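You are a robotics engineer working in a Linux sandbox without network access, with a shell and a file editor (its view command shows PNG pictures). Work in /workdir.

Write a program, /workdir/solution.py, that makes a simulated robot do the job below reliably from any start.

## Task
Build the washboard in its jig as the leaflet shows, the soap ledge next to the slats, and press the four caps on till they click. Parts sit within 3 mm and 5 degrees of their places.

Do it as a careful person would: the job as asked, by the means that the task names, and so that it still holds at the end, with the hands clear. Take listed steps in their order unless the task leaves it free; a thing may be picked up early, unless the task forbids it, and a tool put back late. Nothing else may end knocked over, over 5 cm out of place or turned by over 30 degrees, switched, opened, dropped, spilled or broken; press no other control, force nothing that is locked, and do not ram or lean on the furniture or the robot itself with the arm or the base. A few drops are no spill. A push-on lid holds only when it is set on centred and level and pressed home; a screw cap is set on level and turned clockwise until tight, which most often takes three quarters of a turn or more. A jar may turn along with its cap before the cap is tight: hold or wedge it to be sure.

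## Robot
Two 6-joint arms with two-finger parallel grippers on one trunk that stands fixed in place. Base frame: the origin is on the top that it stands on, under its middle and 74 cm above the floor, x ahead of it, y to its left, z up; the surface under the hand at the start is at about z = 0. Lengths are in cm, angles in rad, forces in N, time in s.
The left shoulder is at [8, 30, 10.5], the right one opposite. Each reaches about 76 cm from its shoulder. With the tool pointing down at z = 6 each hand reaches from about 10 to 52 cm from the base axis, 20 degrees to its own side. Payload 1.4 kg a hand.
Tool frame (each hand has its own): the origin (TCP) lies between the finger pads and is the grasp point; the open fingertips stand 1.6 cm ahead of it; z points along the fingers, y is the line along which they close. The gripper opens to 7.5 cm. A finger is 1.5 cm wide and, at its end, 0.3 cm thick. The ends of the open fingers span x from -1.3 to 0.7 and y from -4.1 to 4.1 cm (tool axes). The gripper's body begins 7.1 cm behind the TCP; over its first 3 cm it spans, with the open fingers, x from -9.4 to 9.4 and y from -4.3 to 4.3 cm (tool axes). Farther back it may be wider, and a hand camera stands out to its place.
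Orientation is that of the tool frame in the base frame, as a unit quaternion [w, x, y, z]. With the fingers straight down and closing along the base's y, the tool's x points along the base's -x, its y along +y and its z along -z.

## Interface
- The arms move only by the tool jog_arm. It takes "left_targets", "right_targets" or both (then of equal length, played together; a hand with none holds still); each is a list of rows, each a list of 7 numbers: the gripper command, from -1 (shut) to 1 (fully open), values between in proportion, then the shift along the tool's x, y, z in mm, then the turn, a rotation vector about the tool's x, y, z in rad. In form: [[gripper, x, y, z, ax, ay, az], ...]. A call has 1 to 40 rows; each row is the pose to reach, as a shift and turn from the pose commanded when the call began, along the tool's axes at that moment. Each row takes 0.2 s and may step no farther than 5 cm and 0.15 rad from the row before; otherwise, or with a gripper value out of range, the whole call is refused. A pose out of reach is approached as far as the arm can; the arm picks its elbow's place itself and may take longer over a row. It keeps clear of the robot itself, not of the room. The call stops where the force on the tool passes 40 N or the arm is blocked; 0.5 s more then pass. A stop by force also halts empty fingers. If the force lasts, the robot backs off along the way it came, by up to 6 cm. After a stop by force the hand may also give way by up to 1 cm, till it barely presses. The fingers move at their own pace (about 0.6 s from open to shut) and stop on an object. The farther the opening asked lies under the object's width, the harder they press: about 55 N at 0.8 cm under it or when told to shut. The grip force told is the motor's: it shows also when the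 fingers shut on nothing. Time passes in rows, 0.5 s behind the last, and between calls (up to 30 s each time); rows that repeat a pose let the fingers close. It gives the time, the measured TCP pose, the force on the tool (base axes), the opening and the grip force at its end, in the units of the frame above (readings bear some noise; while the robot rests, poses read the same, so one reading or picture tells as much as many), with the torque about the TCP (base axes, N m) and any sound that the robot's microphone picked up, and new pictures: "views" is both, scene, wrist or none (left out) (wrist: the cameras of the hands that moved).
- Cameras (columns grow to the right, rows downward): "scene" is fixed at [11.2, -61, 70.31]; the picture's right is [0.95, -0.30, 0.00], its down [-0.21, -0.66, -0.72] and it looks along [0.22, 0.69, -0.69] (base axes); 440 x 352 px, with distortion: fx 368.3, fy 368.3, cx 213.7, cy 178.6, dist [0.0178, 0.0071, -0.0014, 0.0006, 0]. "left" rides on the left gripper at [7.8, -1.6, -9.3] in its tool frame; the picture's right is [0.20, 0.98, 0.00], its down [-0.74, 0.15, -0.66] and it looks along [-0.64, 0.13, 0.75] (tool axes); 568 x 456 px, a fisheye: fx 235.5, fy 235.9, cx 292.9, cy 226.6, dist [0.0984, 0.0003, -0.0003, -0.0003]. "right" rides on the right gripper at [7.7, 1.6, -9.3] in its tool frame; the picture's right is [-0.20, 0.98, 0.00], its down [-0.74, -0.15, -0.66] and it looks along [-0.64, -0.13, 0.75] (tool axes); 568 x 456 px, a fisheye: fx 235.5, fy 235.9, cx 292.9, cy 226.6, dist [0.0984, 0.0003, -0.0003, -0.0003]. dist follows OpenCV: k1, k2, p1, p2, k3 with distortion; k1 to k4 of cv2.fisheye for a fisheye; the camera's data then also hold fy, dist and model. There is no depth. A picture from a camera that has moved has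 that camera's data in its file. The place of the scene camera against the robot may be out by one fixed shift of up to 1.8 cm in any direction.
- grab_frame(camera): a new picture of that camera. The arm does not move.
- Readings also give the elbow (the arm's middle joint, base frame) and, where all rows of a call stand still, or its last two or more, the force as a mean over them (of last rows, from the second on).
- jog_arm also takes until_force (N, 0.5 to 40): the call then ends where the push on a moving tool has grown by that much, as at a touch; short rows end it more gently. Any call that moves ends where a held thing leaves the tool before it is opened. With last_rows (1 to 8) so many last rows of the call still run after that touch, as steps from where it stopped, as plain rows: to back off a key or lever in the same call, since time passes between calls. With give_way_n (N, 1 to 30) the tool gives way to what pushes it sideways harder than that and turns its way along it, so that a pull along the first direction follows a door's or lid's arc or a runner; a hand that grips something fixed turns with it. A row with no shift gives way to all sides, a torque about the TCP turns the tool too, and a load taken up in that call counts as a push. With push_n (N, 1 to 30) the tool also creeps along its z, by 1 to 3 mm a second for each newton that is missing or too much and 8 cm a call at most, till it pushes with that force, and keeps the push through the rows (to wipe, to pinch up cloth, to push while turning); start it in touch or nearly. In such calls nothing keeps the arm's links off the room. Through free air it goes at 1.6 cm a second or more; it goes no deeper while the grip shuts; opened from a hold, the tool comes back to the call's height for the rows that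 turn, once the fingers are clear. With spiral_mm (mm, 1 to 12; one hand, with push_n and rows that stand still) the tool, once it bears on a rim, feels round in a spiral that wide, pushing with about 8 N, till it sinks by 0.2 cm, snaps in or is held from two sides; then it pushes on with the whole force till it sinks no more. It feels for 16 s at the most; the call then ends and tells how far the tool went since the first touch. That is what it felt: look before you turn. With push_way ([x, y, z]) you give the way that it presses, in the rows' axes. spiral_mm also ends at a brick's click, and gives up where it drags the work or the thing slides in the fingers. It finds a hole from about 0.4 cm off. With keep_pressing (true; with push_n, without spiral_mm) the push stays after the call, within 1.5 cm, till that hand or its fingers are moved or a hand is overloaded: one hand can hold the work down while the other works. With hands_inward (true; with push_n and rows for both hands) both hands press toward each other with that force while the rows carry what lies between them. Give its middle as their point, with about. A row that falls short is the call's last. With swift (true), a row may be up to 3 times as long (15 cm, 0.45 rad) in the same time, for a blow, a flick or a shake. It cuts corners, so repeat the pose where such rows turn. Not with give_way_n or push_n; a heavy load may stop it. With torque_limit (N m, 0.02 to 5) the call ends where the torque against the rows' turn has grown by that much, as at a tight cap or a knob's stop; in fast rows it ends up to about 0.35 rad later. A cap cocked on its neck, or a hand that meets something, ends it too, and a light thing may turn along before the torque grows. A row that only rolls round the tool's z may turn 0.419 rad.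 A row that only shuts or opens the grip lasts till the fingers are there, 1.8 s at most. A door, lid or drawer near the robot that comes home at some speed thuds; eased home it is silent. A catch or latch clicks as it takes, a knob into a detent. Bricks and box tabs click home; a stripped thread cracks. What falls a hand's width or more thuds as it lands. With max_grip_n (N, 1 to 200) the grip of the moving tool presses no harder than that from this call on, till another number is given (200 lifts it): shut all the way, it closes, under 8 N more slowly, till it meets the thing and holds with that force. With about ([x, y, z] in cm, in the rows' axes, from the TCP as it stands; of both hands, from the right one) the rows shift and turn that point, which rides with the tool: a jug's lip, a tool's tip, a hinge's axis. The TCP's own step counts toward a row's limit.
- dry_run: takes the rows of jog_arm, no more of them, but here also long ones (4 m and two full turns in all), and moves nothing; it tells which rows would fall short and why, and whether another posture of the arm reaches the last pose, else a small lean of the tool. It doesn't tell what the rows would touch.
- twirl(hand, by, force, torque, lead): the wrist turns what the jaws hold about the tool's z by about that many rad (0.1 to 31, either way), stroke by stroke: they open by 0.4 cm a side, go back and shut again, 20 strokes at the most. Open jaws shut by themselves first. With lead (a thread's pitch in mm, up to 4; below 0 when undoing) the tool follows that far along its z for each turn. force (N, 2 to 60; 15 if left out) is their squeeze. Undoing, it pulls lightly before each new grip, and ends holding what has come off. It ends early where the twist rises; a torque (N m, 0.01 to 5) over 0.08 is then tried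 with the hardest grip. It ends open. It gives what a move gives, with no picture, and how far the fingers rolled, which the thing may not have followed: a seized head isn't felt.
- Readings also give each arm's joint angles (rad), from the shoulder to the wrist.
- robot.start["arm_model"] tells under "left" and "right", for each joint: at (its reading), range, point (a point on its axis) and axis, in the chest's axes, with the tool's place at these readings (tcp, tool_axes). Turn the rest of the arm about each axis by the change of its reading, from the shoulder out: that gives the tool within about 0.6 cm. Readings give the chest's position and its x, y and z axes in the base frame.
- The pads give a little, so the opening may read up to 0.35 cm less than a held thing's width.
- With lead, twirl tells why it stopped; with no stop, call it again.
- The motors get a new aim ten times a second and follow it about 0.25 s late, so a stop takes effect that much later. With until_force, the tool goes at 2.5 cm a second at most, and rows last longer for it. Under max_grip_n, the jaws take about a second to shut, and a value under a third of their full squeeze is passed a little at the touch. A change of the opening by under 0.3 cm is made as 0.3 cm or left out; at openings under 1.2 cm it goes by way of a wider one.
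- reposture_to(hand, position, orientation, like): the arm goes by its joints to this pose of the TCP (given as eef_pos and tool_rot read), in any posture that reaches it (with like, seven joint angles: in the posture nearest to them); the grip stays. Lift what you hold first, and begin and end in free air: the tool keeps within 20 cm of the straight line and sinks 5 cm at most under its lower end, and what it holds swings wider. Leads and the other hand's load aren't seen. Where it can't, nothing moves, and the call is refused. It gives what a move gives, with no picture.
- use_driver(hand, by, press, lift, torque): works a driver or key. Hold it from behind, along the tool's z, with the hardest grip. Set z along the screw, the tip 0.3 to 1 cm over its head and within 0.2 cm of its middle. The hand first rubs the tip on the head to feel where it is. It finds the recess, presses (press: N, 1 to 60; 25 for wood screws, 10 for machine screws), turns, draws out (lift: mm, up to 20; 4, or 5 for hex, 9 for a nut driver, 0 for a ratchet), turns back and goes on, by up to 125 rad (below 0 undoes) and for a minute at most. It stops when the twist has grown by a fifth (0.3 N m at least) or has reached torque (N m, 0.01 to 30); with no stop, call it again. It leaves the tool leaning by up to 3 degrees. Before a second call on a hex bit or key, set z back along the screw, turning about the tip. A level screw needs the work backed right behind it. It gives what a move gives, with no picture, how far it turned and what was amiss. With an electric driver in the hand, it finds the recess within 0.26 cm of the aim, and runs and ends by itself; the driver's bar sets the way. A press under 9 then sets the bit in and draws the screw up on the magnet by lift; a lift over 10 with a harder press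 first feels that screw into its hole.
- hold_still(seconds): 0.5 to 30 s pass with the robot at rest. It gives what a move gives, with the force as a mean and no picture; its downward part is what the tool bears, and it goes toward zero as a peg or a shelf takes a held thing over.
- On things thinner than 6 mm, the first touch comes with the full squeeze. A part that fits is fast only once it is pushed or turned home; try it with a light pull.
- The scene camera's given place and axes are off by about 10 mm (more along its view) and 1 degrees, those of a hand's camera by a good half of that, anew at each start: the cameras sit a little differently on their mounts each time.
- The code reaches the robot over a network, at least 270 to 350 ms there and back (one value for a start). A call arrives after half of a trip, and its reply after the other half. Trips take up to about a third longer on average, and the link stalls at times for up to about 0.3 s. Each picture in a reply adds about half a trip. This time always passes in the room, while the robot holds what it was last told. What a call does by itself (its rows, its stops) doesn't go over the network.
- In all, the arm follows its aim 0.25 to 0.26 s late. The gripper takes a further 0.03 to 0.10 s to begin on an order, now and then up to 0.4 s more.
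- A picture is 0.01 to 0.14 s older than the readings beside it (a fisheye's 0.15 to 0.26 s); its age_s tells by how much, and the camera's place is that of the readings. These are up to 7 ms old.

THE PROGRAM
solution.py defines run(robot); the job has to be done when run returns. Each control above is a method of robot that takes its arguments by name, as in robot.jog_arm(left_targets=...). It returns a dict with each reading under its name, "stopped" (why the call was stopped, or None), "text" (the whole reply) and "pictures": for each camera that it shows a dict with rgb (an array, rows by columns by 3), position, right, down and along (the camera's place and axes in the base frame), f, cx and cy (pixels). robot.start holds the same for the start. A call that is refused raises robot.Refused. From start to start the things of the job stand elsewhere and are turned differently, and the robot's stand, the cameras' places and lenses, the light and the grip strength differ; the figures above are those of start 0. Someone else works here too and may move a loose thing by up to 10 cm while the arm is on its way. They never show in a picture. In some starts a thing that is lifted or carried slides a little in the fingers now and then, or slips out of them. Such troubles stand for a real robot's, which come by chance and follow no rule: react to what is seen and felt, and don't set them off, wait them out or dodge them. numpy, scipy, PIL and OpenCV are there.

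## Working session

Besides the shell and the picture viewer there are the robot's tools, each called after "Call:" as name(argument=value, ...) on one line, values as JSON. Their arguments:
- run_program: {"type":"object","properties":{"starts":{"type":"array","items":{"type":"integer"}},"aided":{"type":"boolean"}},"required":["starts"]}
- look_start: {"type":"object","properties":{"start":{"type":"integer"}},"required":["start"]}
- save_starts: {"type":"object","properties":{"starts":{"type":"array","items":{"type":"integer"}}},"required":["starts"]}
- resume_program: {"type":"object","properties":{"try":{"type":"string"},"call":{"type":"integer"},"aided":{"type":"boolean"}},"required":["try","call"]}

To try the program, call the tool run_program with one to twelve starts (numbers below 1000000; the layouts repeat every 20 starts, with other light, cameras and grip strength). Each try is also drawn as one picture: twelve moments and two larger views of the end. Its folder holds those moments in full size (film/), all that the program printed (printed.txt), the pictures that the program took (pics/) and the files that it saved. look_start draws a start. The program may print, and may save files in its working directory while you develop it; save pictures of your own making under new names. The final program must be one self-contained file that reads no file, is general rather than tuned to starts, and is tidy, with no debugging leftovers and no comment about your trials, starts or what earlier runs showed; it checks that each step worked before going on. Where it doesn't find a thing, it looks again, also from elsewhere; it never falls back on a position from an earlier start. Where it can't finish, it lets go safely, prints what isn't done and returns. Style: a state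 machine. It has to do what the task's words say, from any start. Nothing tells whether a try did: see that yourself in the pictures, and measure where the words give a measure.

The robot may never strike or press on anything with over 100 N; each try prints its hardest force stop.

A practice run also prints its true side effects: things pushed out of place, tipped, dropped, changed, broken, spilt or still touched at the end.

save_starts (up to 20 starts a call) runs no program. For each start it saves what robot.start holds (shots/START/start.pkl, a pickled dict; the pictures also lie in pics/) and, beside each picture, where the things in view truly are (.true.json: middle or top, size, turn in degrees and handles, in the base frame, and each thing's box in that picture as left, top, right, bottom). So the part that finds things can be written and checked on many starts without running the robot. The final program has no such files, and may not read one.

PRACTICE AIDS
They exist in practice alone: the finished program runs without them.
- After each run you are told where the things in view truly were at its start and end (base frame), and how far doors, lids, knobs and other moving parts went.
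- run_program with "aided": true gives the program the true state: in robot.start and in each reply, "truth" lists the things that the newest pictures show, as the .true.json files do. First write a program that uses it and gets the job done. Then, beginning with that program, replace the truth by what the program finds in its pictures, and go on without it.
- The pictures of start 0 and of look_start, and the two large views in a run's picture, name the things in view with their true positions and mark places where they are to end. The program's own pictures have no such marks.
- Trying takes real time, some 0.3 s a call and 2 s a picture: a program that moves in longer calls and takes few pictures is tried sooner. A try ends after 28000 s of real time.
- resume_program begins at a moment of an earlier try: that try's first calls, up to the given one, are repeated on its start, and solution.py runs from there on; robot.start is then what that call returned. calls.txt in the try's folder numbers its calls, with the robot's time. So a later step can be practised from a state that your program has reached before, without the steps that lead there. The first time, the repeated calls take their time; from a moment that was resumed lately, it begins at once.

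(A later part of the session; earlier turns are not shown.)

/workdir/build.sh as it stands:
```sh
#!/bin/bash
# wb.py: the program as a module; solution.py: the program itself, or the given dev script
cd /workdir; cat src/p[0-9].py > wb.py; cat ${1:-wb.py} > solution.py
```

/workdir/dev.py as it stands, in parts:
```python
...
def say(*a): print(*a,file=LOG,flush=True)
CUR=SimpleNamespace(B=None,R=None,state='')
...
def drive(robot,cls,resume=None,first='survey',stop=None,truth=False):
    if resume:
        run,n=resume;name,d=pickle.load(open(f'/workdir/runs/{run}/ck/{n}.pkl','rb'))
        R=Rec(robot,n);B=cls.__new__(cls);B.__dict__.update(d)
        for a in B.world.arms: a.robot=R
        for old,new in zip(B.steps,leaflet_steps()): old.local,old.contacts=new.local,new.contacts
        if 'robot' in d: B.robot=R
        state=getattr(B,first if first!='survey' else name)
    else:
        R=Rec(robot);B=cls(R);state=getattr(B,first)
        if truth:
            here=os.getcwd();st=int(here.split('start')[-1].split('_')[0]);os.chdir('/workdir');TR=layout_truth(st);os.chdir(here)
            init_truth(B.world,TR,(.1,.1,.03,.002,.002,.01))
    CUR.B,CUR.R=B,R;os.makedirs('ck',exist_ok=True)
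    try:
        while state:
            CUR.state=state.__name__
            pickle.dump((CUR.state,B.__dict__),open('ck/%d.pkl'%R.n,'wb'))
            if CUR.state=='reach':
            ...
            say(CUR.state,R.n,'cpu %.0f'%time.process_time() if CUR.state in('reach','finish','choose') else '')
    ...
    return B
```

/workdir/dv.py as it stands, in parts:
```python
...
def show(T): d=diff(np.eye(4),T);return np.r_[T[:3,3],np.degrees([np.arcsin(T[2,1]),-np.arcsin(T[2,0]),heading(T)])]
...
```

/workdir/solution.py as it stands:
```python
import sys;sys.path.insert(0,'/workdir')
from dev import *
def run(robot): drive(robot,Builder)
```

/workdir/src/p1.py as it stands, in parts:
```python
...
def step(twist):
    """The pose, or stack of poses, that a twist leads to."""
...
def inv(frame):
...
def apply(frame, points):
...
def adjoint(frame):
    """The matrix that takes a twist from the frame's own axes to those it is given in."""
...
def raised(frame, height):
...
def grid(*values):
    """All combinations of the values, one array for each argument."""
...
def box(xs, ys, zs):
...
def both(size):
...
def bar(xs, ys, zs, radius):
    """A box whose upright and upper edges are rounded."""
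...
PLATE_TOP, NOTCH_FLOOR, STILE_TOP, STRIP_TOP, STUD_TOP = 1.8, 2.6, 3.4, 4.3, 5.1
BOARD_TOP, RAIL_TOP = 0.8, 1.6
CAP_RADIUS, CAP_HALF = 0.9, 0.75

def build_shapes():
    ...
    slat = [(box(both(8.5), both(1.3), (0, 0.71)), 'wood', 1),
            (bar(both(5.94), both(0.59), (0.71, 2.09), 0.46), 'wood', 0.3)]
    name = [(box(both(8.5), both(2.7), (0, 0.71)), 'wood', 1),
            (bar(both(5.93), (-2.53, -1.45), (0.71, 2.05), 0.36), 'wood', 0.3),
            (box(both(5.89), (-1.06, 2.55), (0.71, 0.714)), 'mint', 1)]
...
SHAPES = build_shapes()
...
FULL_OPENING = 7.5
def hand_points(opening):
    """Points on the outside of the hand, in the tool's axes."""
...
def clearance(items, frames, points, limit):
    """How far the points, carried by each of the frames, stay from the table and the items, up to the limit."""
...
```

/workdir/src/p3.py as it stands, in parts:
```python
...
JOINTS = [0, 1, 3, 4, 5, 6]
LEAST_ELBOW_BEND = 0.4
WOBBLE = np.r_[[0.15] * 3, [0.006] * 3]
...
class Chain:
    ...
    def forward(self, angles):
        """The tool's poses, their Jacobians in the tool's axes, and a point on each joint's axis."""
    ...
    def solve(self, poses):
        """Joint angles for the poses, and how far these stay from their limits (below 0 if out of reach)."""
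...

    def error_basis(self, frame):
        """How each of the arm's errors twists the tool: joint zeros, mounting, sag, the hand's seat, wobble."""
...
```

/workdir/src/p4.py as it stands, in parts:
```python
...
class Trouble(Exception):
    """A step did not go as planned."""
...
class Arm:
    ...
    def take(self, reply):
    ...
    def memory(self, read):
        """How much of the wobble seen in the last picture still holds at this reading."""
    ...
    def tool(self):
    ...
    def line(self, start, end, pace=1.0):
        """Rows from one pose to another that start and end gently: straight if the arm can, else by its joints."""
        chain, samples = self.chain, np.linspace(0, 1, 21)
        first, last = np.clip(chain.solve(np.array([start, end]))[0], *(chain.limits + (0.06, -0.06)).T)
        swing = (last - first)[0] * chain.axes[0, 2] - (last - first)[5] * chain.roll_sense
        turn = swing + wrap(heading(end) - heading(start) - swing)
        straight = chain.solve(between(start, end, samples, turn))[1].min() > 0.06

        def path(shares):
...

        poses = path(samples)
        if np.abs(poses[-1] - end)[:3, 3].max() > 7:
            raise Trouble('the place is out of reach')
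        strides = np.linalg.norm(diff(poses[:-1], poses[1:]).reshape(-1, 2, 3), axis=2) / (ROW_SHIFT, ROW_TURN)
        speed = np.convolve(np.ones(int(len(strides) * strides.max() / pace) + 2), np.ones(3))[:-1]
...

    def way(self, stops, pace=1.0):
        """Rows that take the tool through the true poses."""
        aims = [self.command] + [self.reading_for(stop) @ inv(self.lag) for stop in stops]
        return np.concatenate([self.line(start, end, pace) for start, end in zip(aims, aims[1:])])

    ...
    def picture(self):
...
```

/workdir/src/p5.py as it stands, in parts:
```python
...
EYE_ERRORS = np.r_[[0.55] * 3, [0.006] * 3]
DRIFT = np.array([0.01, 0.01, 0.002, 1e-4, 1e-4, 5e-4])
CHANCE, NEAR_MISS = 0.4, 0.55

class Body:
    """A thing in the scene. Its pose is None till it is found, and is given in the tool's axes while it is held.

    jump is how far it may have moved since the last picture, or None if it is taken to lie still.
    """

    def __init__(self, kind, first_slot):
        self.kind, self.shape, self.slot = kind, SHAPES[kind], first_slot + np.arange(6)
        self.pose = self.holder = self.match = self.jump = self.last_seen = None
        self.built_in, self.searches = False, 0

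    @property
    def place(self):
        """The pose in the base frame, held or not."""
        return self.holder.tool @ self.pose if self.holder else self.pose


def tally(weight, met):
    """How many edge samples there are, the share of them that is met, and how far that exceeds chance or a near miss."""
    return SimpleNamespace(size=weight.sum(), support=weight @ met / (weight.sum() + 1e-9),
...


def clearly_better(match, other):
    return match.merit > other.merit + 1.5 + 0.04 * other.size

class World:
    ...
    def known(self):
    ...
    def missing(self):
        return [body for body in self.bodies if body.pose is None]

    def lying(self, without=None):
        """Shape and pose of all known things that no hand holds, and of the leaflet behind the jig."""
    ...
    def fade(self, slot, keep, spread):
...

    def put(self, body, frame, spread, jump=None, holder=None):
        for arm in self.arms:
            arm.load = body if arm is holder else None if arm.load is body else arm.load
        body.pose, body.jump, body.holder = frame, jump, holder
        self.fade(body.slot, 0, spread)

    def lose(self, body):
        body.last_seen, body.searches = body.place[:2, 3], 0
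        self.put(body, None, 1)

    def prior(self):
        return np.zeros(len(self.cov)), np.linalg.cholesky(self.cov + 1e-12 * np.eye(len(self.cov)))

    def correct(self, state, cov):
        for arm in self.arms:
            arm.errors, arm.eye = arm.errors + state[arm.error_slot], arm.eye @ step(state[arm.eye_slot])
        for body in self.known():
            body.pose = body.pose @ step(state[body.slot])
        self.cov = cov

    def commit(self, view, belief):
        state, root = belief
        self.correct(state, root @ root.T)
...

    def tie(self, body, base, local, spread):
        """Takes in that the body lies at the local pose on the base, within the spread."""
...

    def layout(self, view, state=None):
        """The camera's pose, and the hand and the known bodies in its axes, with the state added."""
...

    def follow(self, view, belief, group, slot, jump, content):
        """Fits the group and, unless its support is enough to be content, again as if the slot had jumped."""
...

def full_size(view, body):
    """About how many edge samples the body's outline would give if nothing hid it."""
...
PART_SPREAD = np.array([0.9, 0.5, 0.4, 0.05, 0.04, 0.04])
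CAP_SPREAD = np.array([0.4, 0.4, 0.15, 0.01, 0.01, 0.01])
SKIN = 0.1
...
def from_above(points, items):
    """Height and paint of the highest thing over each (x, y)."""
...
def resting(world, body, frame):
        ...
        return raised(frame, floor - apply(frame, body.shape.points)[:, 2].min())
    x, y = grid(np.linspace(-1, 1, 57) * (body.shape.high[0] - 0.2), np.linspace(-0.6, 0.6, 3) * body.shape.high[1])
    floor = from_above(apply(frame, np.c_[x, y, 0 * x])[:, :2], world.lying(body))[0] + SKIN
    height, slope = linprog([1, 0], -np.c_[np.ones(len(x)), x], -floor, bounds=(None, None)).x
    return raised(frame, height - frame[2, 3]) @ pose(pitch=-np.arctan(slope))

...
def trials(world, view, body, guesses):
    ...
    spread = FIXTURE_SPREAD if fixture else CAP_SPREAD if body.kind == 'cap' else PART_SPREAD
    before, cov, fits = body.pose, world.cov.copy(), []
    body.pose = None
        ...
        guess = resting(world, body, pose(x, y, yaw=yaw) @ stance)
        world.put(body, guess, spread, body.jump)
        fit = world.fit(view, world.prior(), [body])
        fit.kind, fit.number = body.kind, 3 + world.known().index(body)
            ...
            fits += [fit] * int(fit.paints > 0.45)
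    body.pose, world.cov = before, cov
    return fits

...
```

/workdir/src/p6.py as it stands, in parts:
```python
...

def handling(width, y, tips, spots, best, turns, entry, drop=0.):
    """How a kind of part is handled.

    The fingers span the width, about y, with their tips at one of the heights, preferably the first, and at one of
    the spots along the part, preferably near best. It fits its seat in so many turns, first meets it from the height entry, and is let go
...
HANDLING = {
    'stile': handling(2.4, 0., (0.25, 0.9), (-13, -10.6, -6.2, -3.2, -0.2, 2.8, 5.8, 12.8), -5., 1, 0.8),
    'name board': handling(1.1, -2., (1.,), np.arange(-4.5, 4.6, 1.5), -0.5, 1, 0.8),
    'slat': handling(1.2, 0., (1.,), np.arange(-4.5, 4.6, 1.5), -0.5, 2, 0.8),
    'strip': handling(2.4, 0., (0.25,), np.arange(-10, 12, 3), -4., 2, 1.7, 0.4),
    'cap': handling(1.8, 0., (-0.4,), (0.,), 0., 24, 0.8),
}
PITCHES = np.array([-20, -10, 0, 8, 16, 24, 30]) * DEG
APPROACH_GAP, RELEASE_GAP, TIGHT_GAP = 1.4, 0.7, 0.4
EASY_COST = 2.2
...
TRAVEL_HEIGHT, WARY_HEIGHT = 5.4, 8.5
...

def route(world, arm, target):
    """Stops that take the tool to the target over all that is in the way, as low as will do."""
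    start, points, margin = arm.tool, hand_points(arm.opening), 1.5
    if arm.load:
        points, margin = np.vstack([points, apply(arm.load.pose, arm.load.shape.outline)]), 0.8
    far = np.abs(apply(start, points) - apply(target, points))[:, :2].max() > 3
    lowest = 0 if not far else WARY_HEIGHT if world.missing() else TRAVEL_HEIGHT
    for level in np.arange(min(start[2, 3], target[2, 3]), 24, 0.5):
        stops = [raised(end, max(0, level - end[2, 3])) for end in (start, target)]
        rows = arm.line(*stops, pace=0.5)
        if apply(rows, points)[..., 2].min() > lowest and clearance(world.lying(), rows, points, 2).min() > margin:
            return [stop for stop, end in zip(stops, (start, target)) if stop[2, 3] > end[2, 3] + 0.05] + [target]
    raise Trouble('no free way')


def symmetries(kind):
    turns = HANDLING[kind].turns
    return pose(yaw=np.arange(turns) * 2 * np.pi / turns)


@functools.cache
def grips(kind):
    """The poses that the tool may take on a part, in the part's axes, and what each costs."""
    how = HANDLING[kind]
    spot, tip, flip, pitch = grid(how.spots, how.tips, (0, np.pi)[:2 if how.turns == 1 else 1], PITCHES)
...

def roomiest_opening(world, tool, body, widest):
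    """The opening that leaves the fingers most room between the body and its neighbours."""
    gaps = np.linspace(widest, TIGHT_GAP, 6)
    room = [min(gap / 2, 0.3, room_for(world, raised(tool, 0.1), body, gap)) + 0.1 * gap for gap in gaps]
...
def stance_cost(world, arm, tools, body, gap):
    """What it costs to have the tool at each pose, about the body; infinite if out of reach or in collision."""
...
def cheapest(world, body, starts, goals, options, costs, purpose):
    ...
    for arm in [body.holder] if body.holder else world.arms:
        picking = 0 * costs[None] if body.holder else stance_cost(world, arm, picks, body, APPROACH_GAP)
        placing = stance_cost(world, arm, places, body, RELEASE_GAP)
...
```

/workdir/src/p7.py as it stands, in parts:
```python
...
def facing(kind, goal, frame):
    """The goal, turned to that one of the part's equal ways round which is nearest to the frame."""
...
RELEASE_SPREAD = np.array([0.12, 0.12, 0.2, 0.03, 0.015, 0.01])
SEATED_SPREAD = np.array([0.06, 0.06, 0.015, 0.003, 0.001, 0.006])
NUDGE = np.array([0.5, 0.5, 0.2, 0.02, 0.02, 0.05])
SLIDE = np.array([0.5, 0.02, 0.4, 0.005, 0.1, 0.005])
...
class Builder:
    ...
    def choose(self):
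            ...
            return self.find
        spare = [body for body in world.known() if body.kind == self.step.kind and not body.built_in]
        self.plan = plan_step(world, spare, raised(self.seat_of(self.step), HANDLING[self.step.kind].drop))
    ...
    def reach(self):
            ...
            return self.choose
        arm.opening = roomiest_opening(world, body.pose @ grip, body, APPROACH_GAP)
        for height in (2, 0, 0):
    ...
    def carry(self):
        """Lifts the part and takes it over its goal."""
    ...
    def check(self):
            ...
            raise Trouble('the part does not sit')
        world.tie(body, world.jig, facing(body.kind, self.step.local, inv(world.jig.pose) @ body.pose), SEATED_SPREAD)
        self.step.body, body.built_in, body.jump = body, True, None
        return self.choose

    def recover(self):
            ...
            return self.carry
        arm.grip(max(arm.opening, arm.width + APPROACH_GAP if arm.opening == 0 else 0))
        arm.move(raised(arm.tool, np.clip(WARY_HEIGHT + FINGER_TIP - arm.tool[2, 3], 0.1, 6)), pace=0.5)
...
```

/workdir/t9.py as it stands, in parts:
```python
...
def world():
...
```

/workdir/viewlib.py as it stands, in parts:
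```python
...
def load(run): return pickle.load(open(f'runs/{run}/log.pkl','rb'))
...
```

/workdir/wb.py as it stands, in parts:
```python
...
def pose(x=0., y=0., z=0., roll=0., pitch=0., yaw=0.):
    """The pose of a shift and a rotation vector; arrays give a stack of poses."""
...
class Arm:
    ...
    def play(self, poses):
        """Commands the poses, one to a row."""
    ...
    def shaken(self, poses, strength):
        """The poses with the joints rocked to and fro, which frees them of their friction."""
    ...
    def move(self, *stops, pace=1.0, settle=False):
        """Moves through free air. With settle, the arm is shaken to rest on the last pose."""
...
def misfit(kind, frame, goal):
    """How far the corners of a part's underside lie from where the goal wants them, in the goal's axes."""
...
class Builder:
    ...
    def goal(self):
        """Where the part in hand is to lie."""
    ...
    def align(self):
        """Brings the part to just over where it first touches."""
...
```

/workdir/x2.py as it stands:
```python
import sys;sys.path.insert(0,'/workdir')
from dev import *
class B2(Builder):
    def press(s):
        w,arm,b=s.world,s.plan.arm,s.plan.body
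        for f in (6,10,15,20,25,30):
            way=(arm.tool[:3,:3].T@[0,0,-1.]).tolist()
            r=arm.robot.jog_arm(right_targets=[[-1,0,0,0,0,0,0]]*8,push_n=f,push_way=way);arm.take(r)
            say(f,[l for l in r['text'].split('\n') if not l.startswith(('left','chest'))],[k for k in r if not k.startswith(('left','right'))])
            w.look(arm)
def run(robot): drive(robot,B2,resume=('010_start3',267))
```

View /workdir/v/a.png

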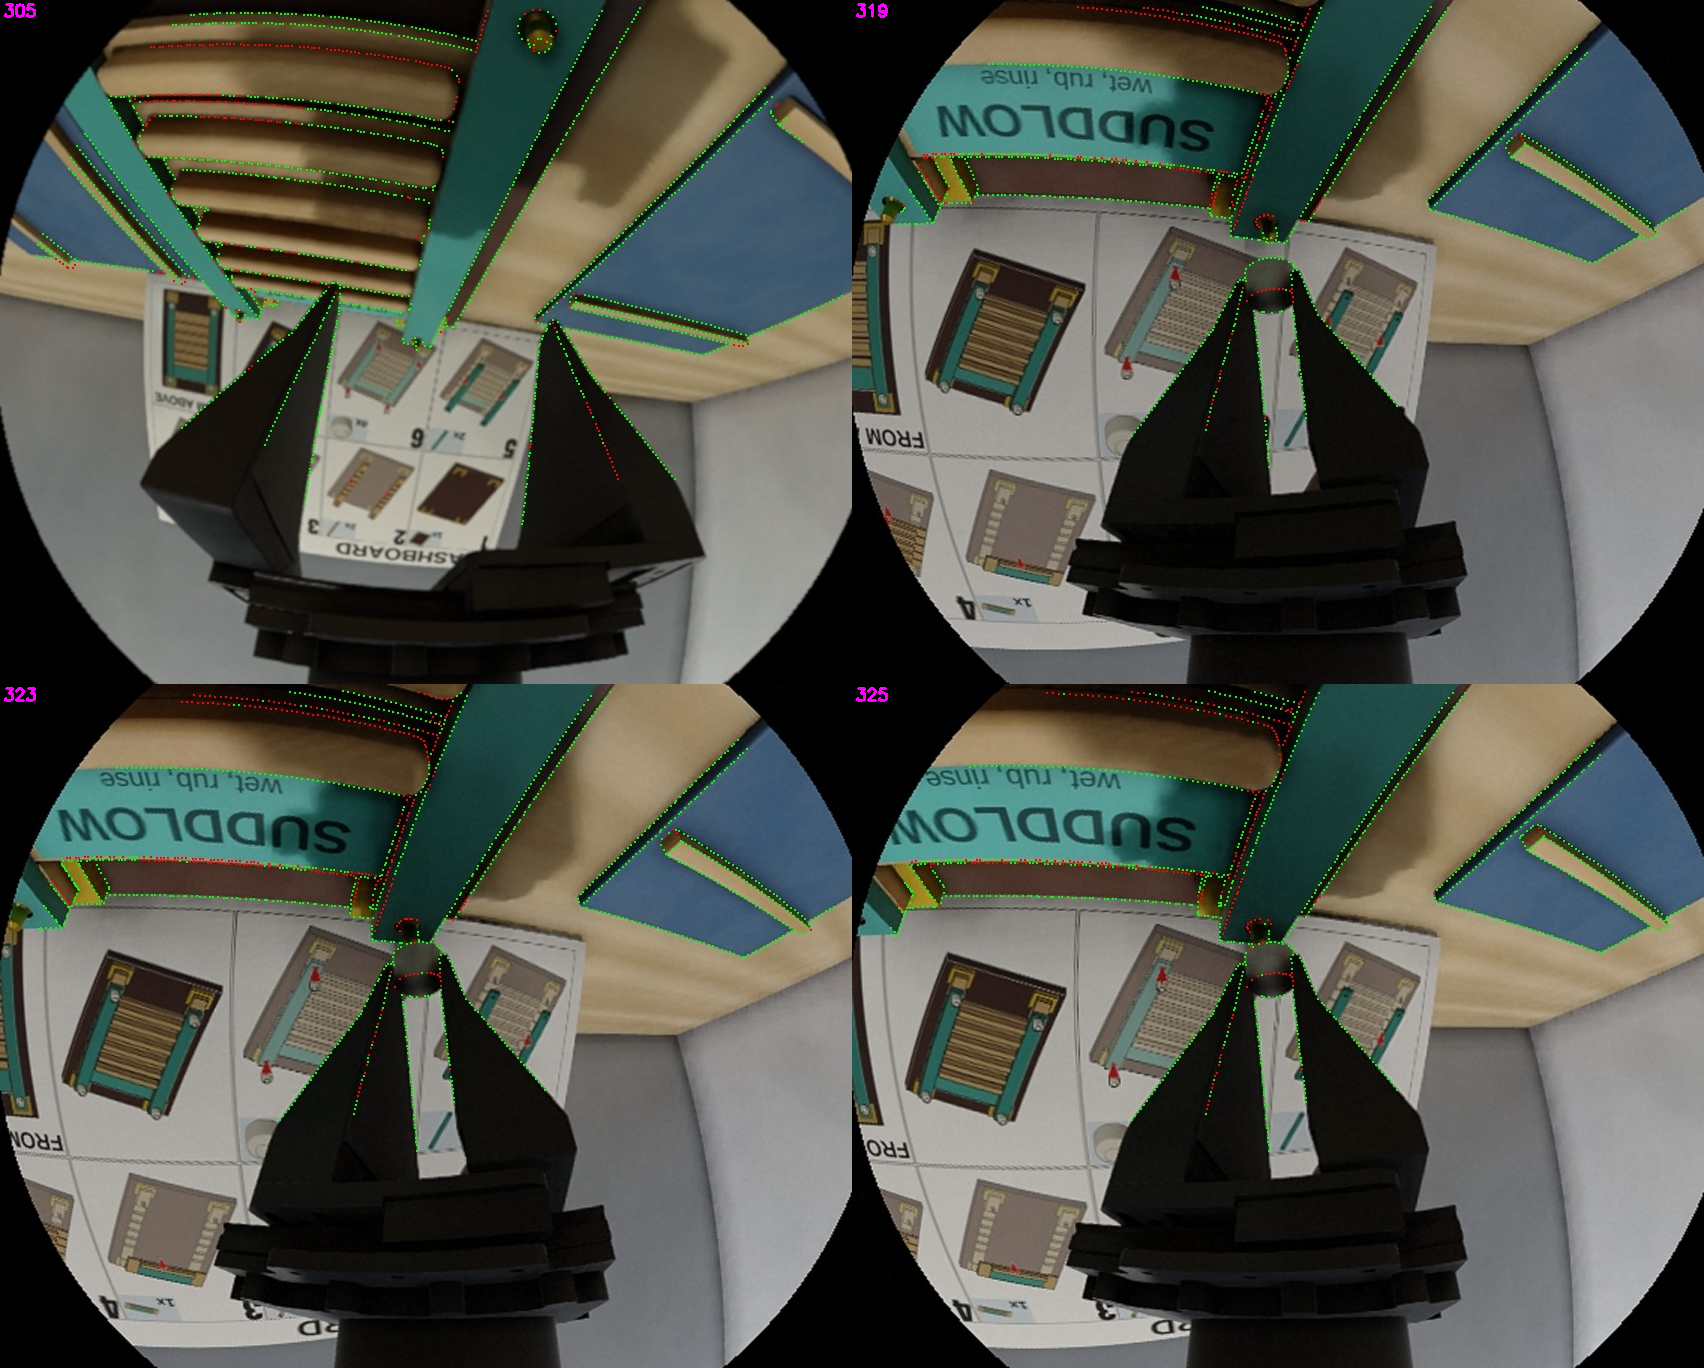

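```bash
cd /workdir && python - <<'E'
p=open('src/p5.py').read()
a=p.index("class Body:");b=p.index("def tally")
p=p[:a]+'''class Body:
    """A thing in the scene. Its pose is None till it is found, and is given in the tool's axes while it is held.

    The columns of jump are the twists by which it may have moved since the last picture; jump is None if it is
    taken to lie still. seat is its pose in the jig once it is built in.
    """

    def __init__(self, kind, first_slot):
        self.kind, self.shape, self.slot = kind, SHAPES[kind], first_slot + np.arange(6)
        self.pose = self.holder = self.seat = self.match = self.jump = self.last_seen = None
        self.searches = 0

    @property
    def place(self):
        """The pose in the base frame, held or not."""
        return self.holder.tool @ self.pose if self.holder else self.pose


'''+p[b:]
a=p.index("    def put(");b=p.index("    def prior(")
p=p[:a]+'''    def put(self, body, frame, spread, jump=None, holder=None):
        """Sets a body's pose anew. The spreads of a held body are given in the tool's axes."""
        for arm in self.arms:
            arm.load = body if arm is holder else None if arm.load is body else arm.load
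        axes = adjoint(inv(frame)) if holder else np.eye(6)
        body.pose, body.holder, body.jump = frame, holder, None if jump is None else axes * jump
        self.fade(body.slot, 0, 0)
        self.cov[np.ix_(body.slot, body.slot)] = axes * np.square(spread) @ axes.T

    def anchor(self, body):
        """Takes a built-in body to lie on its seat in the jig, within the play that it has there."""
        body.pose, body.jump, carry = self.jig.pose @ body.seat, None, adjoint(inv(body.seat))
        self.cov[body.slot] = carry @ self.cov[self.jig.slot]
        self.cov[:, body.slot] = self.cov[:, self.jig.slot] @ carry.T
        self.fade(body.slot, 1, PLAY)

    def lose(self, body):
        body.last_seen, body.searches = body.place[:2, 3], 0
        for lost in [body] + [part for part in self.known() if part.seat is not None and body is self.jig]:
            self.put(lost, None, 1)

'''+p[b:]
a=p.index("    def tie(");b=p.index("    def layout(")
p=p[:a]+p[b:]
p=p.replace("return [body for body in self.bodies if body.pose is None]","return [body for body in self.bodies if body.pose is None and body.seat is None]")
a=p.index("    def follow(");b=p.index("def full_size")
p=p[:a]+'''    def follow(self, view, belief, group, slot, jump, shifts=(0,)):
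        """Fits the group, and again as if the slot had jumped, after each of the shifts along its x axis."""
        best = steady = self.fit(view, belief, group)
        axes = np.eye(len(self.cov))[:, slot]
        for shift in shifts:
            fit = self.fit(view, (belief[0] + shift * axes[:, 0], np.c_[belief[1], axes @ jump]), group)
            if clearly_better(fit.match, steady.match) and fit.match.merit > best.match.merit:
                best = fit
        for body, match in zip(group, best.matches):
            body.match = match
        return best, best is not steady

    def look(self, arm):
        """Takes a picture and brings the estimate up to date with it. Things that it belies are lost."""
        view = arm.picture()
        wobble, keep = arm.error_slot[-6:], arm.memory(view.read)
        arm.errors[-6:] *= keep
        arm.last_look = view.read
        self.fade(wobble, keep, WOBBLE * np.sqrt(1 - keep ** 2))
        for body in self.bodies:
            if body.seat is not None and self.jig.pose is not None:
                self.anchor(body)
            elif not body.holder:
                self.fade(body.slot, 1, DRIFT)
        belief = self.prior()
        if view.width > FULL_OPENING - 0.2:
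            belief = self.fit(view, belief, []).belief
        still = [body for body in self.known() if body.jump is None]
        if still:
            fit, _ = self.follow(view, belief, still, wobble, np.diag(4 * WOBBLE))
            belief = fit.belief if fit.match.support > CHANCE else belief
        for body in self.known():
            if body.jump is not None:
                shifts = SLIDES if body.holder and body.kind != 'cap' else (0,)
                fit, jumped = self.follow(view, belief, [body], body.slot, body.jump, shifts)
                news = jumped or not body.holder or (body.kind != 'cap' and not body.checked)
                belief, body.checked = fit.belief if news and fit.match.support > CHANCE else belief, bool(body.holder)
        self.commit(view, belief)
        for body in self.known():
            if body.seat is None and not body.holder and body.match.support < 0.25:
                if body.match.size > max(12, 0.5 * full_size(view, body)):
                    self.lose(body)
        return view


'''+p[b:]
p=p.replace("        self.searches = 0\n\n    @property","        self.searches, self.checked = 0, False\n\n    @property")
p=p.replace("DRIFT = np.array([0.01, 0.01, 0.002, 1e-4, 1e-4, 5e-4])","DRIFT = np.array([0.04, 0.04, 0.004, 2e-4, 2e-4, 2e-3])\nPLAY = np.array([0.06, 0.06, 0.03, 0.004, 0.002, 0.005])\nSLIDES = (0, -1, 1, -2, 2)")
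p=p.replace("return match.merit > other.merit + 1.5 + 0.04 * other.size","return match.merit > other.merit + 2 + 0.02 * other.size")
p=p.replace("world.put(body, guess, spread, body.jump)\n","world.put(body, guess, spread)\n").replace("before, cov, fits = body.pose, world.cov.copy(), []","before, cov, fits = (body.pose, body.jump), world.cov.copy(), []").replace("    body.pose, world.cov = before, cov\n","    (body.pose, body.jump), world.cov = before, cov\n")
p=p.replace("CAP_SPREAD = np.array([0.4, 0.4, 0.15,","CAP_SPREAD = np.array([0.4, 0.4, 0.12,")
p=p.replace('''    x, y = grid(np.linspace(-1, 1, 57) * (body.shape.high[0] - 0.2), np.linspace(-0.6, 0.6, 3) * body.shape.high[1])
    floor = from_above(apply(frame, np.c_[x, y, 0 * x])[:, :2], world.lying(body))[0] + SKIN
''','''    x, y = grid(np.linspace(-1, 1, 57) * (body.shape.high[0] - 0.2), np.linspace(-0.6, 0.6, 3) * body.shape.high[1])
    floor = from_above(apply(frame, np.c_[x, y, 0 * x])[:, :2], world.lying(body))[0] + SKIN
    floor -= body.shape.low[2] * (np.abs(x) < KEEL)
''')
open('src/p5.py','w').write(p)
p=open('src/p1.py').read()
p=p.replace("(bar(both(5.94), both(0.59), (0.71, 2.09), 0.46), 'wood', 0.3)]","(bar(both(5.94), both(0.59), (0.71, 2.09), 0.46), 'wood', 0.5),\n            (box(both(KEEL), both(1), (-0.5, 0)), 'wood', 0)]")
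p=p.replace("(bar(both(5.93), (-2.53, -1.45), (0.71, 2.05), 0.36), 'wood', 0.3),","(bar(both(5.93), (-2.53, -1.45), (0.71, 2.05), 0.36), 'wood', 0.5),\n            (box(both(KEEL), both(2.4), (-0.5, 0)), 'wood', 0),")
p=p.replace("BOARD_TOP, RAIL_TOP = 0.8, 1.6\n","KEEL = 5.9\n")
open('src/p1.py','w').write(p)
p=open('src/p6.py').read()
a=p.index("def route(");b=p.index("def symmetries")
p=p[:a]+'''def route(world, arm, target):
    """Stops that take the tool to the target over all that is in the way: as low as will do, or as high as can be."""
    start, points, margin, ways = arm.tool, hand_points(arm.opening), 1.5, []
    if arm.load:
        points, margin = np.vstack([points, apply(arm.load.pose, arm.load.shape.outline)]), 0.8
    far = np.abs(apply(start, points) - apply(target, points))[:, :2].max() > 3
    lowest = 0 if not far else WARY_HEIGHT if world.missing() and not arm.load else TRAVEL_HEIGHT
    for level in np.arange(min(start[2, 3], target[2, 3]), 24, 0.5):
        stops = [raised(end, max(0, level - end[2, 3])) for end in (start, target)]
        if ways and arm.shortfall(stops) > 2:
            break
        rows = arm.line(*stops, pace=0.5)
        room = clearance(world.lying(), rows, points, 2).min()
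        stops = [stop for stop, end in zip(stops, (start, target)) if stop[2, 3] > end[2, 3] + 0.05] + [target]
        if room > margin and apply(rows, points)[..., 2].min() > lowest:
            return stops
        ways.append((room, level, stops))
    room, _, stops = max(ways)
    if room < 0.2:
        raise Trouble('there is no free way')
    return stops


'''+p[b:]
p=p.replace("    gaps = np.linspace(widest, TIGHT_GAP, 6)","    gaps = np.linspace(HANDLING[body.kind].gap, TIGHT_GAP, 6)").replace("def roomiest_opening(world, tool, body, widest):","def roomiest_opening(world, tool, body):")
p=p.replace("def handling(width, y,","def handling(width, gap, y,").replace("The fingers span the width, about y,","The fingers span the width and come down with the gap to spare, about y,")
p=p.replace("handling(2.4, 0.,","handling(2.4, 1.4, 0.,").replace("handling(1.1, -2.,","handling(1.1, 1., -2.,").replace("handling(1.2, 0.,","handling(1.2, 0.9, 0.,").replace("handling(1.8, 0.,","handling(1.8, 1.4, 0.,")
p=p.replace("np.arange(-4.5, 4.6, 1.5), -0.5,","np.arange(-4.5, 4.6, 1.5), -1.5,")
p=p.replace("stance_cost(world, arm, picks, body, APPROACH_GAP)","stance_cost(world, arm, picks, body, HANDLING[body.kind].gap)").replace("APPROACH_GAP, RELEASE_GAP, TIGHT_GAP = 1.4, 0.7, 0.4","RELEASE_GAP, TIGHT_GAP = 0.7, 0.4")
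open('src/p6.py','w').write(p)
p=open('src/p4.py').read()
p=p.replace('''        chain, samples = self.chain, np.linspace(0, 1, 21)
        first, last = np.clip(chain.solve(np.array([start, end]))[0], *(chain.limits + (0.06, -0.06)).T)
''','''        chain, samples = self.chain, np.linspace(0, 1, 21)
        first, last = chain.nearest(np.array([start, end]))
''').replace('''        if np.abs(poses[-1] - end)[:3, 3].max() > 7:
            raise Trouble('the place is out of reach')
''','').replace("[1].min() > 0.06","[1].min() > JOINT_MARGIN")
p=p.replace('''    def way(self''','''    def shortfall(self, poses):
        """How far the arm would at worst stay from the poses."""
        poses = np.array(poses)
        return np.linalg.norm((self.chain.forward(self.chain.nearest(poses))[0] - poses)[:, :3, 3], axis=1).max()

    def way(self''').replace('''        return np.concatenate([self.line(''','''        if self.shortfall(aims[1:]) > 7:
            raise Trouble('the place is out of reach')
        return np.concatenate([self.line(''')
open('src/p4.py','w').write(p)
p=open('src/p3.py').read()
p=p.replace("LEAST_ELBOW_BEND = 0.4","LEAST_ELBOW_BEND, JOINT_MARGIN = 0.4, 0.06").replace('''    def error_basis(''','''    def nearest(self, poses):
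        """Joint angles for the poses, kept off their limits."""
        return np.clip(self.solve(poses)[0], *(self.limits + (JOINT_MARGIN, -JOINT_MARGIN)).T)

    def error_basis(''')
open('src/p3.py','w').write(p)
p=open('src/p7.py').read()
p=p.replace("SEATED_SPREAD = np.array([0.06, 0.06, 0.015, 0.003, 0.001, 0.006])\n","").replace("not body.built_in]","body.seat is None]")
p=p.replace('''        world.tie(body, world.jig, facing(body.kind, self.step.local, inv(world.jig.pose) @ body.pose), SEATED_SPREAD)
        self.step.body, body.built_in, body.jump = body, True, None
''','''        self.step.body, body.seat = body, facing(body.kind, self.step.local, inv(world.jig.pose) @ body.pose)
''').replace("roomiest_opening(world, body.pose @ grip, body, APPROACH_GAP)","roomiest_opening(world, body.pose @ grip, body)").replace("arm.width + APPROACH_GAP if","arm.width + RELEASE_GAP if")
open('src/p7.py','w').write(p)
d=open('dev.py').read()
d=d.replace("        if 'robot' in d: B.robot=R\n","""        if 'robot' in d: B.robot=R
        for b in B.world.bodies:
            b.shape=SHAPES[b.kind]
            if not hasattr(b,'seat'):
                st=[s for s in B.steps if s.body is b];b.checked=False
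                b.seat=facing(b.kind,st[0].local,inv(B.world.jig.pose)@b.pose) if st else None
                b.jump=None if b.jump is None else np.diag(b.jump)
""")
open('dev.py','w').write(d)
open('x2.py','w').write('''import sys;sys.path.insert(0,'/workdir')
from dev import *
class B2(Builder):
    def lower(s):
        w,arm,b=s.world,s.arm,s.plan.body
        def rep(r): say([l for l in r['text'].split('\\n') if not l.startswith(('left','chest','right_j','right_el','right j','right_w'))],[t['centre'] for t in r.get('truth',[]) if t['name']=='stud cap' and t['centre'][2]>3])
        say('cmd',show(arm.command),'read',show(arm.read),CUR.R.truth and [t['centre'] for t in CUR.R.truth if t['name']=='stud cap' and t['centre'][2]>3])
        way=(arm.tool[:3,:3].T@[0,0,-1.]).tolist()
        r=arm.robot.jog_arm(right_targets=[[-1,0,0,0,0,0,0]]*8,push_n=16,push_way=way,spiral_mm=5);arm.take(r);rep(r);w.look(arm)
        r=arm.robot.jog_arm(right_targets=[[-1,0,0,0,0,0,0]]*8);arm.take(r);rep(r);w.look(arm)
        r=arm.robot.jog_arm(right_targets=[[0,0,0,0,0,0,0]]*8);arm.take(r);rep(r)
def run(robot): drive(robot,B2,resume=('014_start2',305))
''')
E
./build.sh x2.py; python -c "import wb"; ls runs/014_start2/ck | tr '\n' ' ' | cut -c1-600 | grep -o "30[0-9].pkl"
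```

```text
301.pkl
304.pkl
305.pkl
```

Call:
resume_program(try="014_start2", call=305, aided=true)

```text
start 2: the program ran to its end; ended at 861 s after 21 calls; force stops 0; side effects: none; picture: runs/015_start2/film.png
truly, at the start (base frame, cm): notched stile middle [27.5, 23.7, 3.3], turned 86.0 degrees; cover strip middle [36.9, 28.7, 2.1], turned -90.0 degrees; notched stile middle [36.9, 13.1, 3.3], turned -90.0 degrees; cover strip middle [36.9, 18.3, 2.1], turned -90.0 degrees; ribbed slat middle [26.2, -30.0, 2.4], turned -90.0 degrees; ribbed slat middle [30.6, -30.0, 2.4], turned -90.0 degrees; ribbed slat middle [35.0, -30.0, 2.4], turned -90.0 degrees; ribbed slat middle [39.4, -30.0, 2.4], turned -90.0 degrees; ribbed slat middle [43.8, -30.0, 2.4], turned -90.0 degrees; name board middle [50.1, -30.0, 2.4], turned -90.0 degrees; stud cap middle [27.8, -42.8, 1.6], turned 90.0 degrees; stud cap middle [32.8, -42.8, 1.6], turned 90.0 degrees; stud cap middle [37.8, -42.8, 1.6], turned 90.0 degrees; stud cap middle [42.8, -42.8, 1.6], turned 90.0 degrees; slat board middle [38.8, -33.0, 0.8], turned -90.0 degrees; stile board middle [36.9, 20.9, 0.8], turned -90.0 degrees
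truly, at the end (base frame, cm): notched stile middle [38.5, 0.3, 3.5], turned -90.0 degrees; cover strip middle [39.8, 0.3, 3.9], turned -90.0 degrees; notched stile middle [38.6, -14.3, 3.5], turned -90.0 degrees; cover strip middle [39.8, -14.4, 3.9], turned -90.0 degrees; ribbed slat middle [36.9, -6.9, 3.4], turned -90.0 degrees; ribbed slat middle [42.9, -6.9, 3.4], turned -90.0 degrees; ribbed slat middle [39.9, -6.9, 3.4], turned -90.0 degrees; ribbed slat middle [33.8, -7.0, 3.4], turned -90.0 degrees; ribbed slat middle [30.9, -7.0, 3.4], turned -90.0 degrees; name board middle [47.3, -6.9, 3.4], turned -90.0 degrees; stud cap middle [27.8, -42.8, 1.6], turned 90.0 degrees; stud cap middle [32.8, -42.8, 1.6], turned 90.0 degrees; stud cap middle [42.8, -42.8, 1.6], turned 90.0 degrees; washboard leaflet middle [64.8, -7.0, 13.3], turned -90.0 degrees; washboard jig middle [38.5, -7.0, 1.3], turned -90.0 degrees; stile board middle [36.9, 20.9, 0.8], turned -90.0 degrees
```

```bash
cd /workdir && cut -c1-700 runs/015*/dev.txt
```

```text
== the far left cap right seat at [ 37.8 -43.6   1.5  -0.2  -0.1  -0. ] cost 1.5 grip [ -0.6  -0.4   1.3  -0.  -30.   30. ] t 0
reach 305 cpu 1
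   look 308 r cap n39 s0.75 off [ 2.52 -0.05  3.6  -0.25  0.12 -0.28] jig n104 s0.75
   look 310 r cap n33 s0.78 off [ 1.21  0.08  1.56 -0.12  0.26 -0.38] jig n47 s0.65
   look 312 r cap n41 s0.62 off [ 0.    0.11  0.09 -0.18  0.23 -0.15] jig n43 s0.57
grip 312 
carry 313 
   look 315 r cap n27 s0.57 off [-14.15 -42.91  -2.34   0.01  -0.03  -0.  ] G [ 0.03  0.02 -0.08 -0.12  0.2  -0.  ] jig n48 s0.63
   look 317 r cap n23 s0.64 off [-0.08 -0.02  1.95 -0.15  0.27 -0.  ] G [ 0.03  0.02 -0.08 -0.12  0.2  -0.  ] jig n179 s0.74
align 317 
   look 319 r cap n22 s0.58 off [ 0.2  -0.12  1.36  0.18 -0.39 -0.  ] G [ 0.03  0.02 -0.08 -0.12  0.2  -0.  ] jig n183 s0.72
   look 321 r cap n24 s0.57 off [ 0.14  0.09  1.09  0.02 -0.29 -0.  ] G [ 0.03  0.02 -0.08 -0.12  0.2  -0.  ] jig n180 s0.71
lower 321 
cmd [50.78  0.02  7.59 -0.79 29.75 28.26] read [50.97  0.06  7.47 -0.97 29.96 28.31] [[51.5, 0.4, 6.1]]
   !! 322 stopped in row 8 (right hand): it sank and bears again, or is held from two sides; the commanded pose is now the measured one None
['t: 854.2', 'right_eef_pos: [52.69, 1.31, 6.25]', 'right_tool_rot: [0.315, -0.23, 0.917, 0.08]', 'right_contact_force: [0.5, 0.5, 0.1]', 'right_mean force: [3.71, 2.78, 7.78]', 'right_gripper_force: 51.3', 'the right tool went since the first touch: [1.37, 0.98, -0.95]', 'stopped in row 8 (right hand): it sank and bears again, or is held from two sides; the commanded pose is now the measured one'] [[53.3, 1.7, 5.1]]
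   look 323 r cap n18 s0.46 off [ 2.01  1.33  0.01  4.54 -6.75 -0.27] G [ 0.03  0.02 -0.08 -0.12  0.2  -0.  ] jig n78 s0.74
['t: 857.4', 'right_eef_pos: [52.68, 1.31, 6.22]', 'right_tool_rot: [0.314, -0.23, 0.918, 0.08]', 'right_contact_force: [-0.2, 0.0, 0.4]', 'right_mean force: [0.26, 0.11, 0.34]', 'right_gripper_force: 51.1'] [[53.3, 1.7, 5.1]]
   look 325 r cap n17 s0.42 off [ 2.    1.33 -0.01  4.52 -6.7  -0.27] G [ 0.03  0.02 -0.08 -0.12  0.2  -0.  ] jig n81 s0.70
['t: 860.9', 'right_eef_pos: [52.47, 1.15, 6.06]', 'right_tool_rot: [0.308, -0.231, 0.919, 0.078]', 'right_contact_force: [-2.4, -2.1, -0.2]', 'right_mean force: [-3.09, -1.94, -0.5]', 'right_gripper_force: 0.0'] []
```

```bash
cd /workdir && cat > x2.py <<'E'
import sys;sys.path.insert(0,'/workdir')
from dev import *
import dev
class B2(Builder):
    def lower(s):
        w,arm,b=s.world,s.arm,s.plan.body
        out=(arm.read[:3,3]-arm.chain.points[0])*(1,1,0);out/=np.linalg.norm(out)
        for k,(R,pen,ang) in enumerate([(R,pen,a) for R,pen in((.5,.3),(.5,.55),(.8,.45)) for a in (0,1,2,3)]):
            m=misfit(b.kind,b.place,s.goal()).mean(0);m=s.goal()[:3,:3]@m
            off=.25*np.array([np.cos(ang*np.pi/2+.6),np.sin(ang*np.pi/2+.6),0])
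            c=-m*(1,1,0)+off-out*.25*pen
            depth=m[2]-.88+pen
            t=np.r_[np.zeros(5),np.linspace(0,1,31),.5,0,0,0]
            a=2*np.pi*3.2*np.r_[np.zeros(5),np.linspace(0,1,31),1.05,1.1,1.1,1.1]
            z=-depth*np.minimum(1,np.arange(1,41)/5)
            rows=pose(c[0]+R*t*np.cos(a),c[1]+R*t*np.sin(a),z)@arm.command
            arm.play(arm.shaken(rows,np.r_[[.6]*38,0,0]))
            _look=dev._look;_look(w,arm)
            say('TRIAL R',R,'pen',pen,'off',off.round(2),'pre',m.round(2),'->',(s.goal()[:3,:3]@misfit(b.kind,b.place,s.goal()).mean(0)).round(2),arm.heard)
            if arm.heard: return
            arm.move(raised(arm.tool,1.2),pace=.3);s.align()
def run(robot): drive(robot,B2,resume=('014_start2',305))
E
./build.sh x2.py
```

```text
(no output)
```

Call:
resume_program(try="014_start2", call=305)

```text
start 2: the program ran to its end; ended at 1087 s after 92 calls; force stops 0; side effects: wash cap is still touched; picture: runs/016_start2/film.png
truly, at the start (base frame, cm): notched stile middle [27.5, 23.7, 3.3], turned 86.0 degrees; cover strip middle [36.9, 28.7, 2.1], turned -90.0 degrees; notched stile middle [36.9, 13.1, 3.3], turned -90.0 degrees; cover strip middle [36.9, 18.3, 2.1], turned -90.0 degrees; ribbed slat middle [26.2, -30.0, 2.4], turned -90.0 degrees; ribbed slat middle [30.6, -30.0, 2.4], turned -90.0 degrees; ribbed slat middle [35.0, -30.0, 2.4], turned -90.0 degrees; ribbed slat middle [39.4, -30.0, 2.4], turned -90.0 degrees; ribbed slat middle [43.8, -30.0, 2.4], turned -90.0 degrees; name board middle [50.1, -30.0, 2.4], turned -90.0 degrees; stud cap middle [27.8, -42.8, 1.6], turned 90.0 degrees; stud cap middle [32.8, -42.8, 1.6], turned 90.0 degrees; stud cap middle [37.8,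 -42.8, 1.6], turned 90.0 degrees; stud cap middle [42.8, -42.8, 1.6], turned 90.0 degrees; slat board middle [38.8, -33.0, 0.8], turned -90.0 degrees; stile board middle [36.9, 20.9, 0.8], turned -90.0 degrees
truly, at the end (base frame, cm): notched stile middle [38.5, 0.3, 3.5], turned -90.0 degrees; cover strip middle [39.7, 0.2, 3.9], turned -90.0 degrees; notched stile middle [38.5, -14.3, 3.5], turned -90.0 degrees; cover strip middle [39.8, -14.4, 3.9], turned -90.0 degrees; ribbed slat middle [36.9, -6.9, 3.4], turned -90.0 degrees; ribbed slat middle [42.9, -7.0, 3.4], turned -90.0 degrees; ribbed slat middle [39.9, -6.9, 3.4], turned -90.0 degrees; ribbed slat middle [33.9, -6.9, 3.4], turned -90.0 degrees; ribbed slat middle [30.9, -7.0, 3.4], turned -90.0 degrees; name board middle [47.3, -7.0, 3.4], turned -90.0 degrees; stud cap middle [27.8, -42.8, 1.6], turned 90.0 degrees; stud cap middle [32.8, -42.8, 1.6], turned 90.0 degrees; stud cap middle [51.4, 0.5, 5.9], turned 92.0 degrees; stud cap middle [42.8, -42.8, 1.6], turned 90.0 degrees; washboard leaflet middle [64.8, -7.0, 13.3], turned -90.0 degrees; washboard jig middle [38.5, -7.0, 1.3], turned -90.0 degrees
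```

```bash
cd /workdir && grep "TRIAL\|Error\|TROUB" runs/016*/dev.txt | cut -c1-200
```

```text
TRIAL R 0.5 pen 0.3 off [0.21 0.14 0.  ] pre [-0.13  0.31  1.35] -> [0.35 0.09 0.99] 
TRIAL R 0.5 pen 0.3 off [-0.14  0.21  0.  ] pre [-0.01  0.09  1.46] -> [-0.13 -0.01  0.28] 
TRIAL R 0.5 pen 0.3 off [-0.21 -0.14  0.  ] pre [-0.    0.07  0.97] -> [0.02 0.27 0.97] 
TRIAL R 0.5 pen 0.3 off [ 0.14 -0.21  0.  ] pre [0.12 0.11 1.29] -> [-0.12 -0.1   0.3 ] 
TRIAL R 0.5 pen 0.55 off [0.21 0.14 0.  ] pre [-0.08  0.03  1.18] -> [0.53 0.43 0.97] 
TRIAL R 0.5 pen 0.55 off [-0.14  0.21  0.  ] pre [0.09 0.04 1.04] -> [0.42 0.24 0.97] 
TRIAL R 0.5 pen 0.55 off [-0.21 -0.14  0.  ] pre [-0.16 -0.22  0.98] -> [-0.17 -0.08  0.48] 
TRIAL R 0.5 pen 0.55 off [ 0.14 -0.21  0.  ] pre [0.01 0.1  1.19] -> [ 0.23 -0.04  0.99] 
TRIAL R 0.8 pen 0.45 off [0.21 0.14 0.  ] pre [0.06 0.09 1.26] -> [0.85 0.37 0.72] 
TRIAL R 0.8 pen 0.45 off [-0.14  0.21  0.  ] pre [-0.12 -0.12  1.04] -> [0.19 1.   0.77] 
TRIAL R 0.8 pen 0.45 off [-0.21 -0.14  0.  ] pre [-0.01 -0.17  1.07] -> [-0.16 -0.04  0.57] 
TRIAL R 0.8 pen 0.45 off [ 0.14 -0.21  0.  ] pre [-0.04  0.05  1.04] -> [ 0.53 -0.21  0.98] 
```

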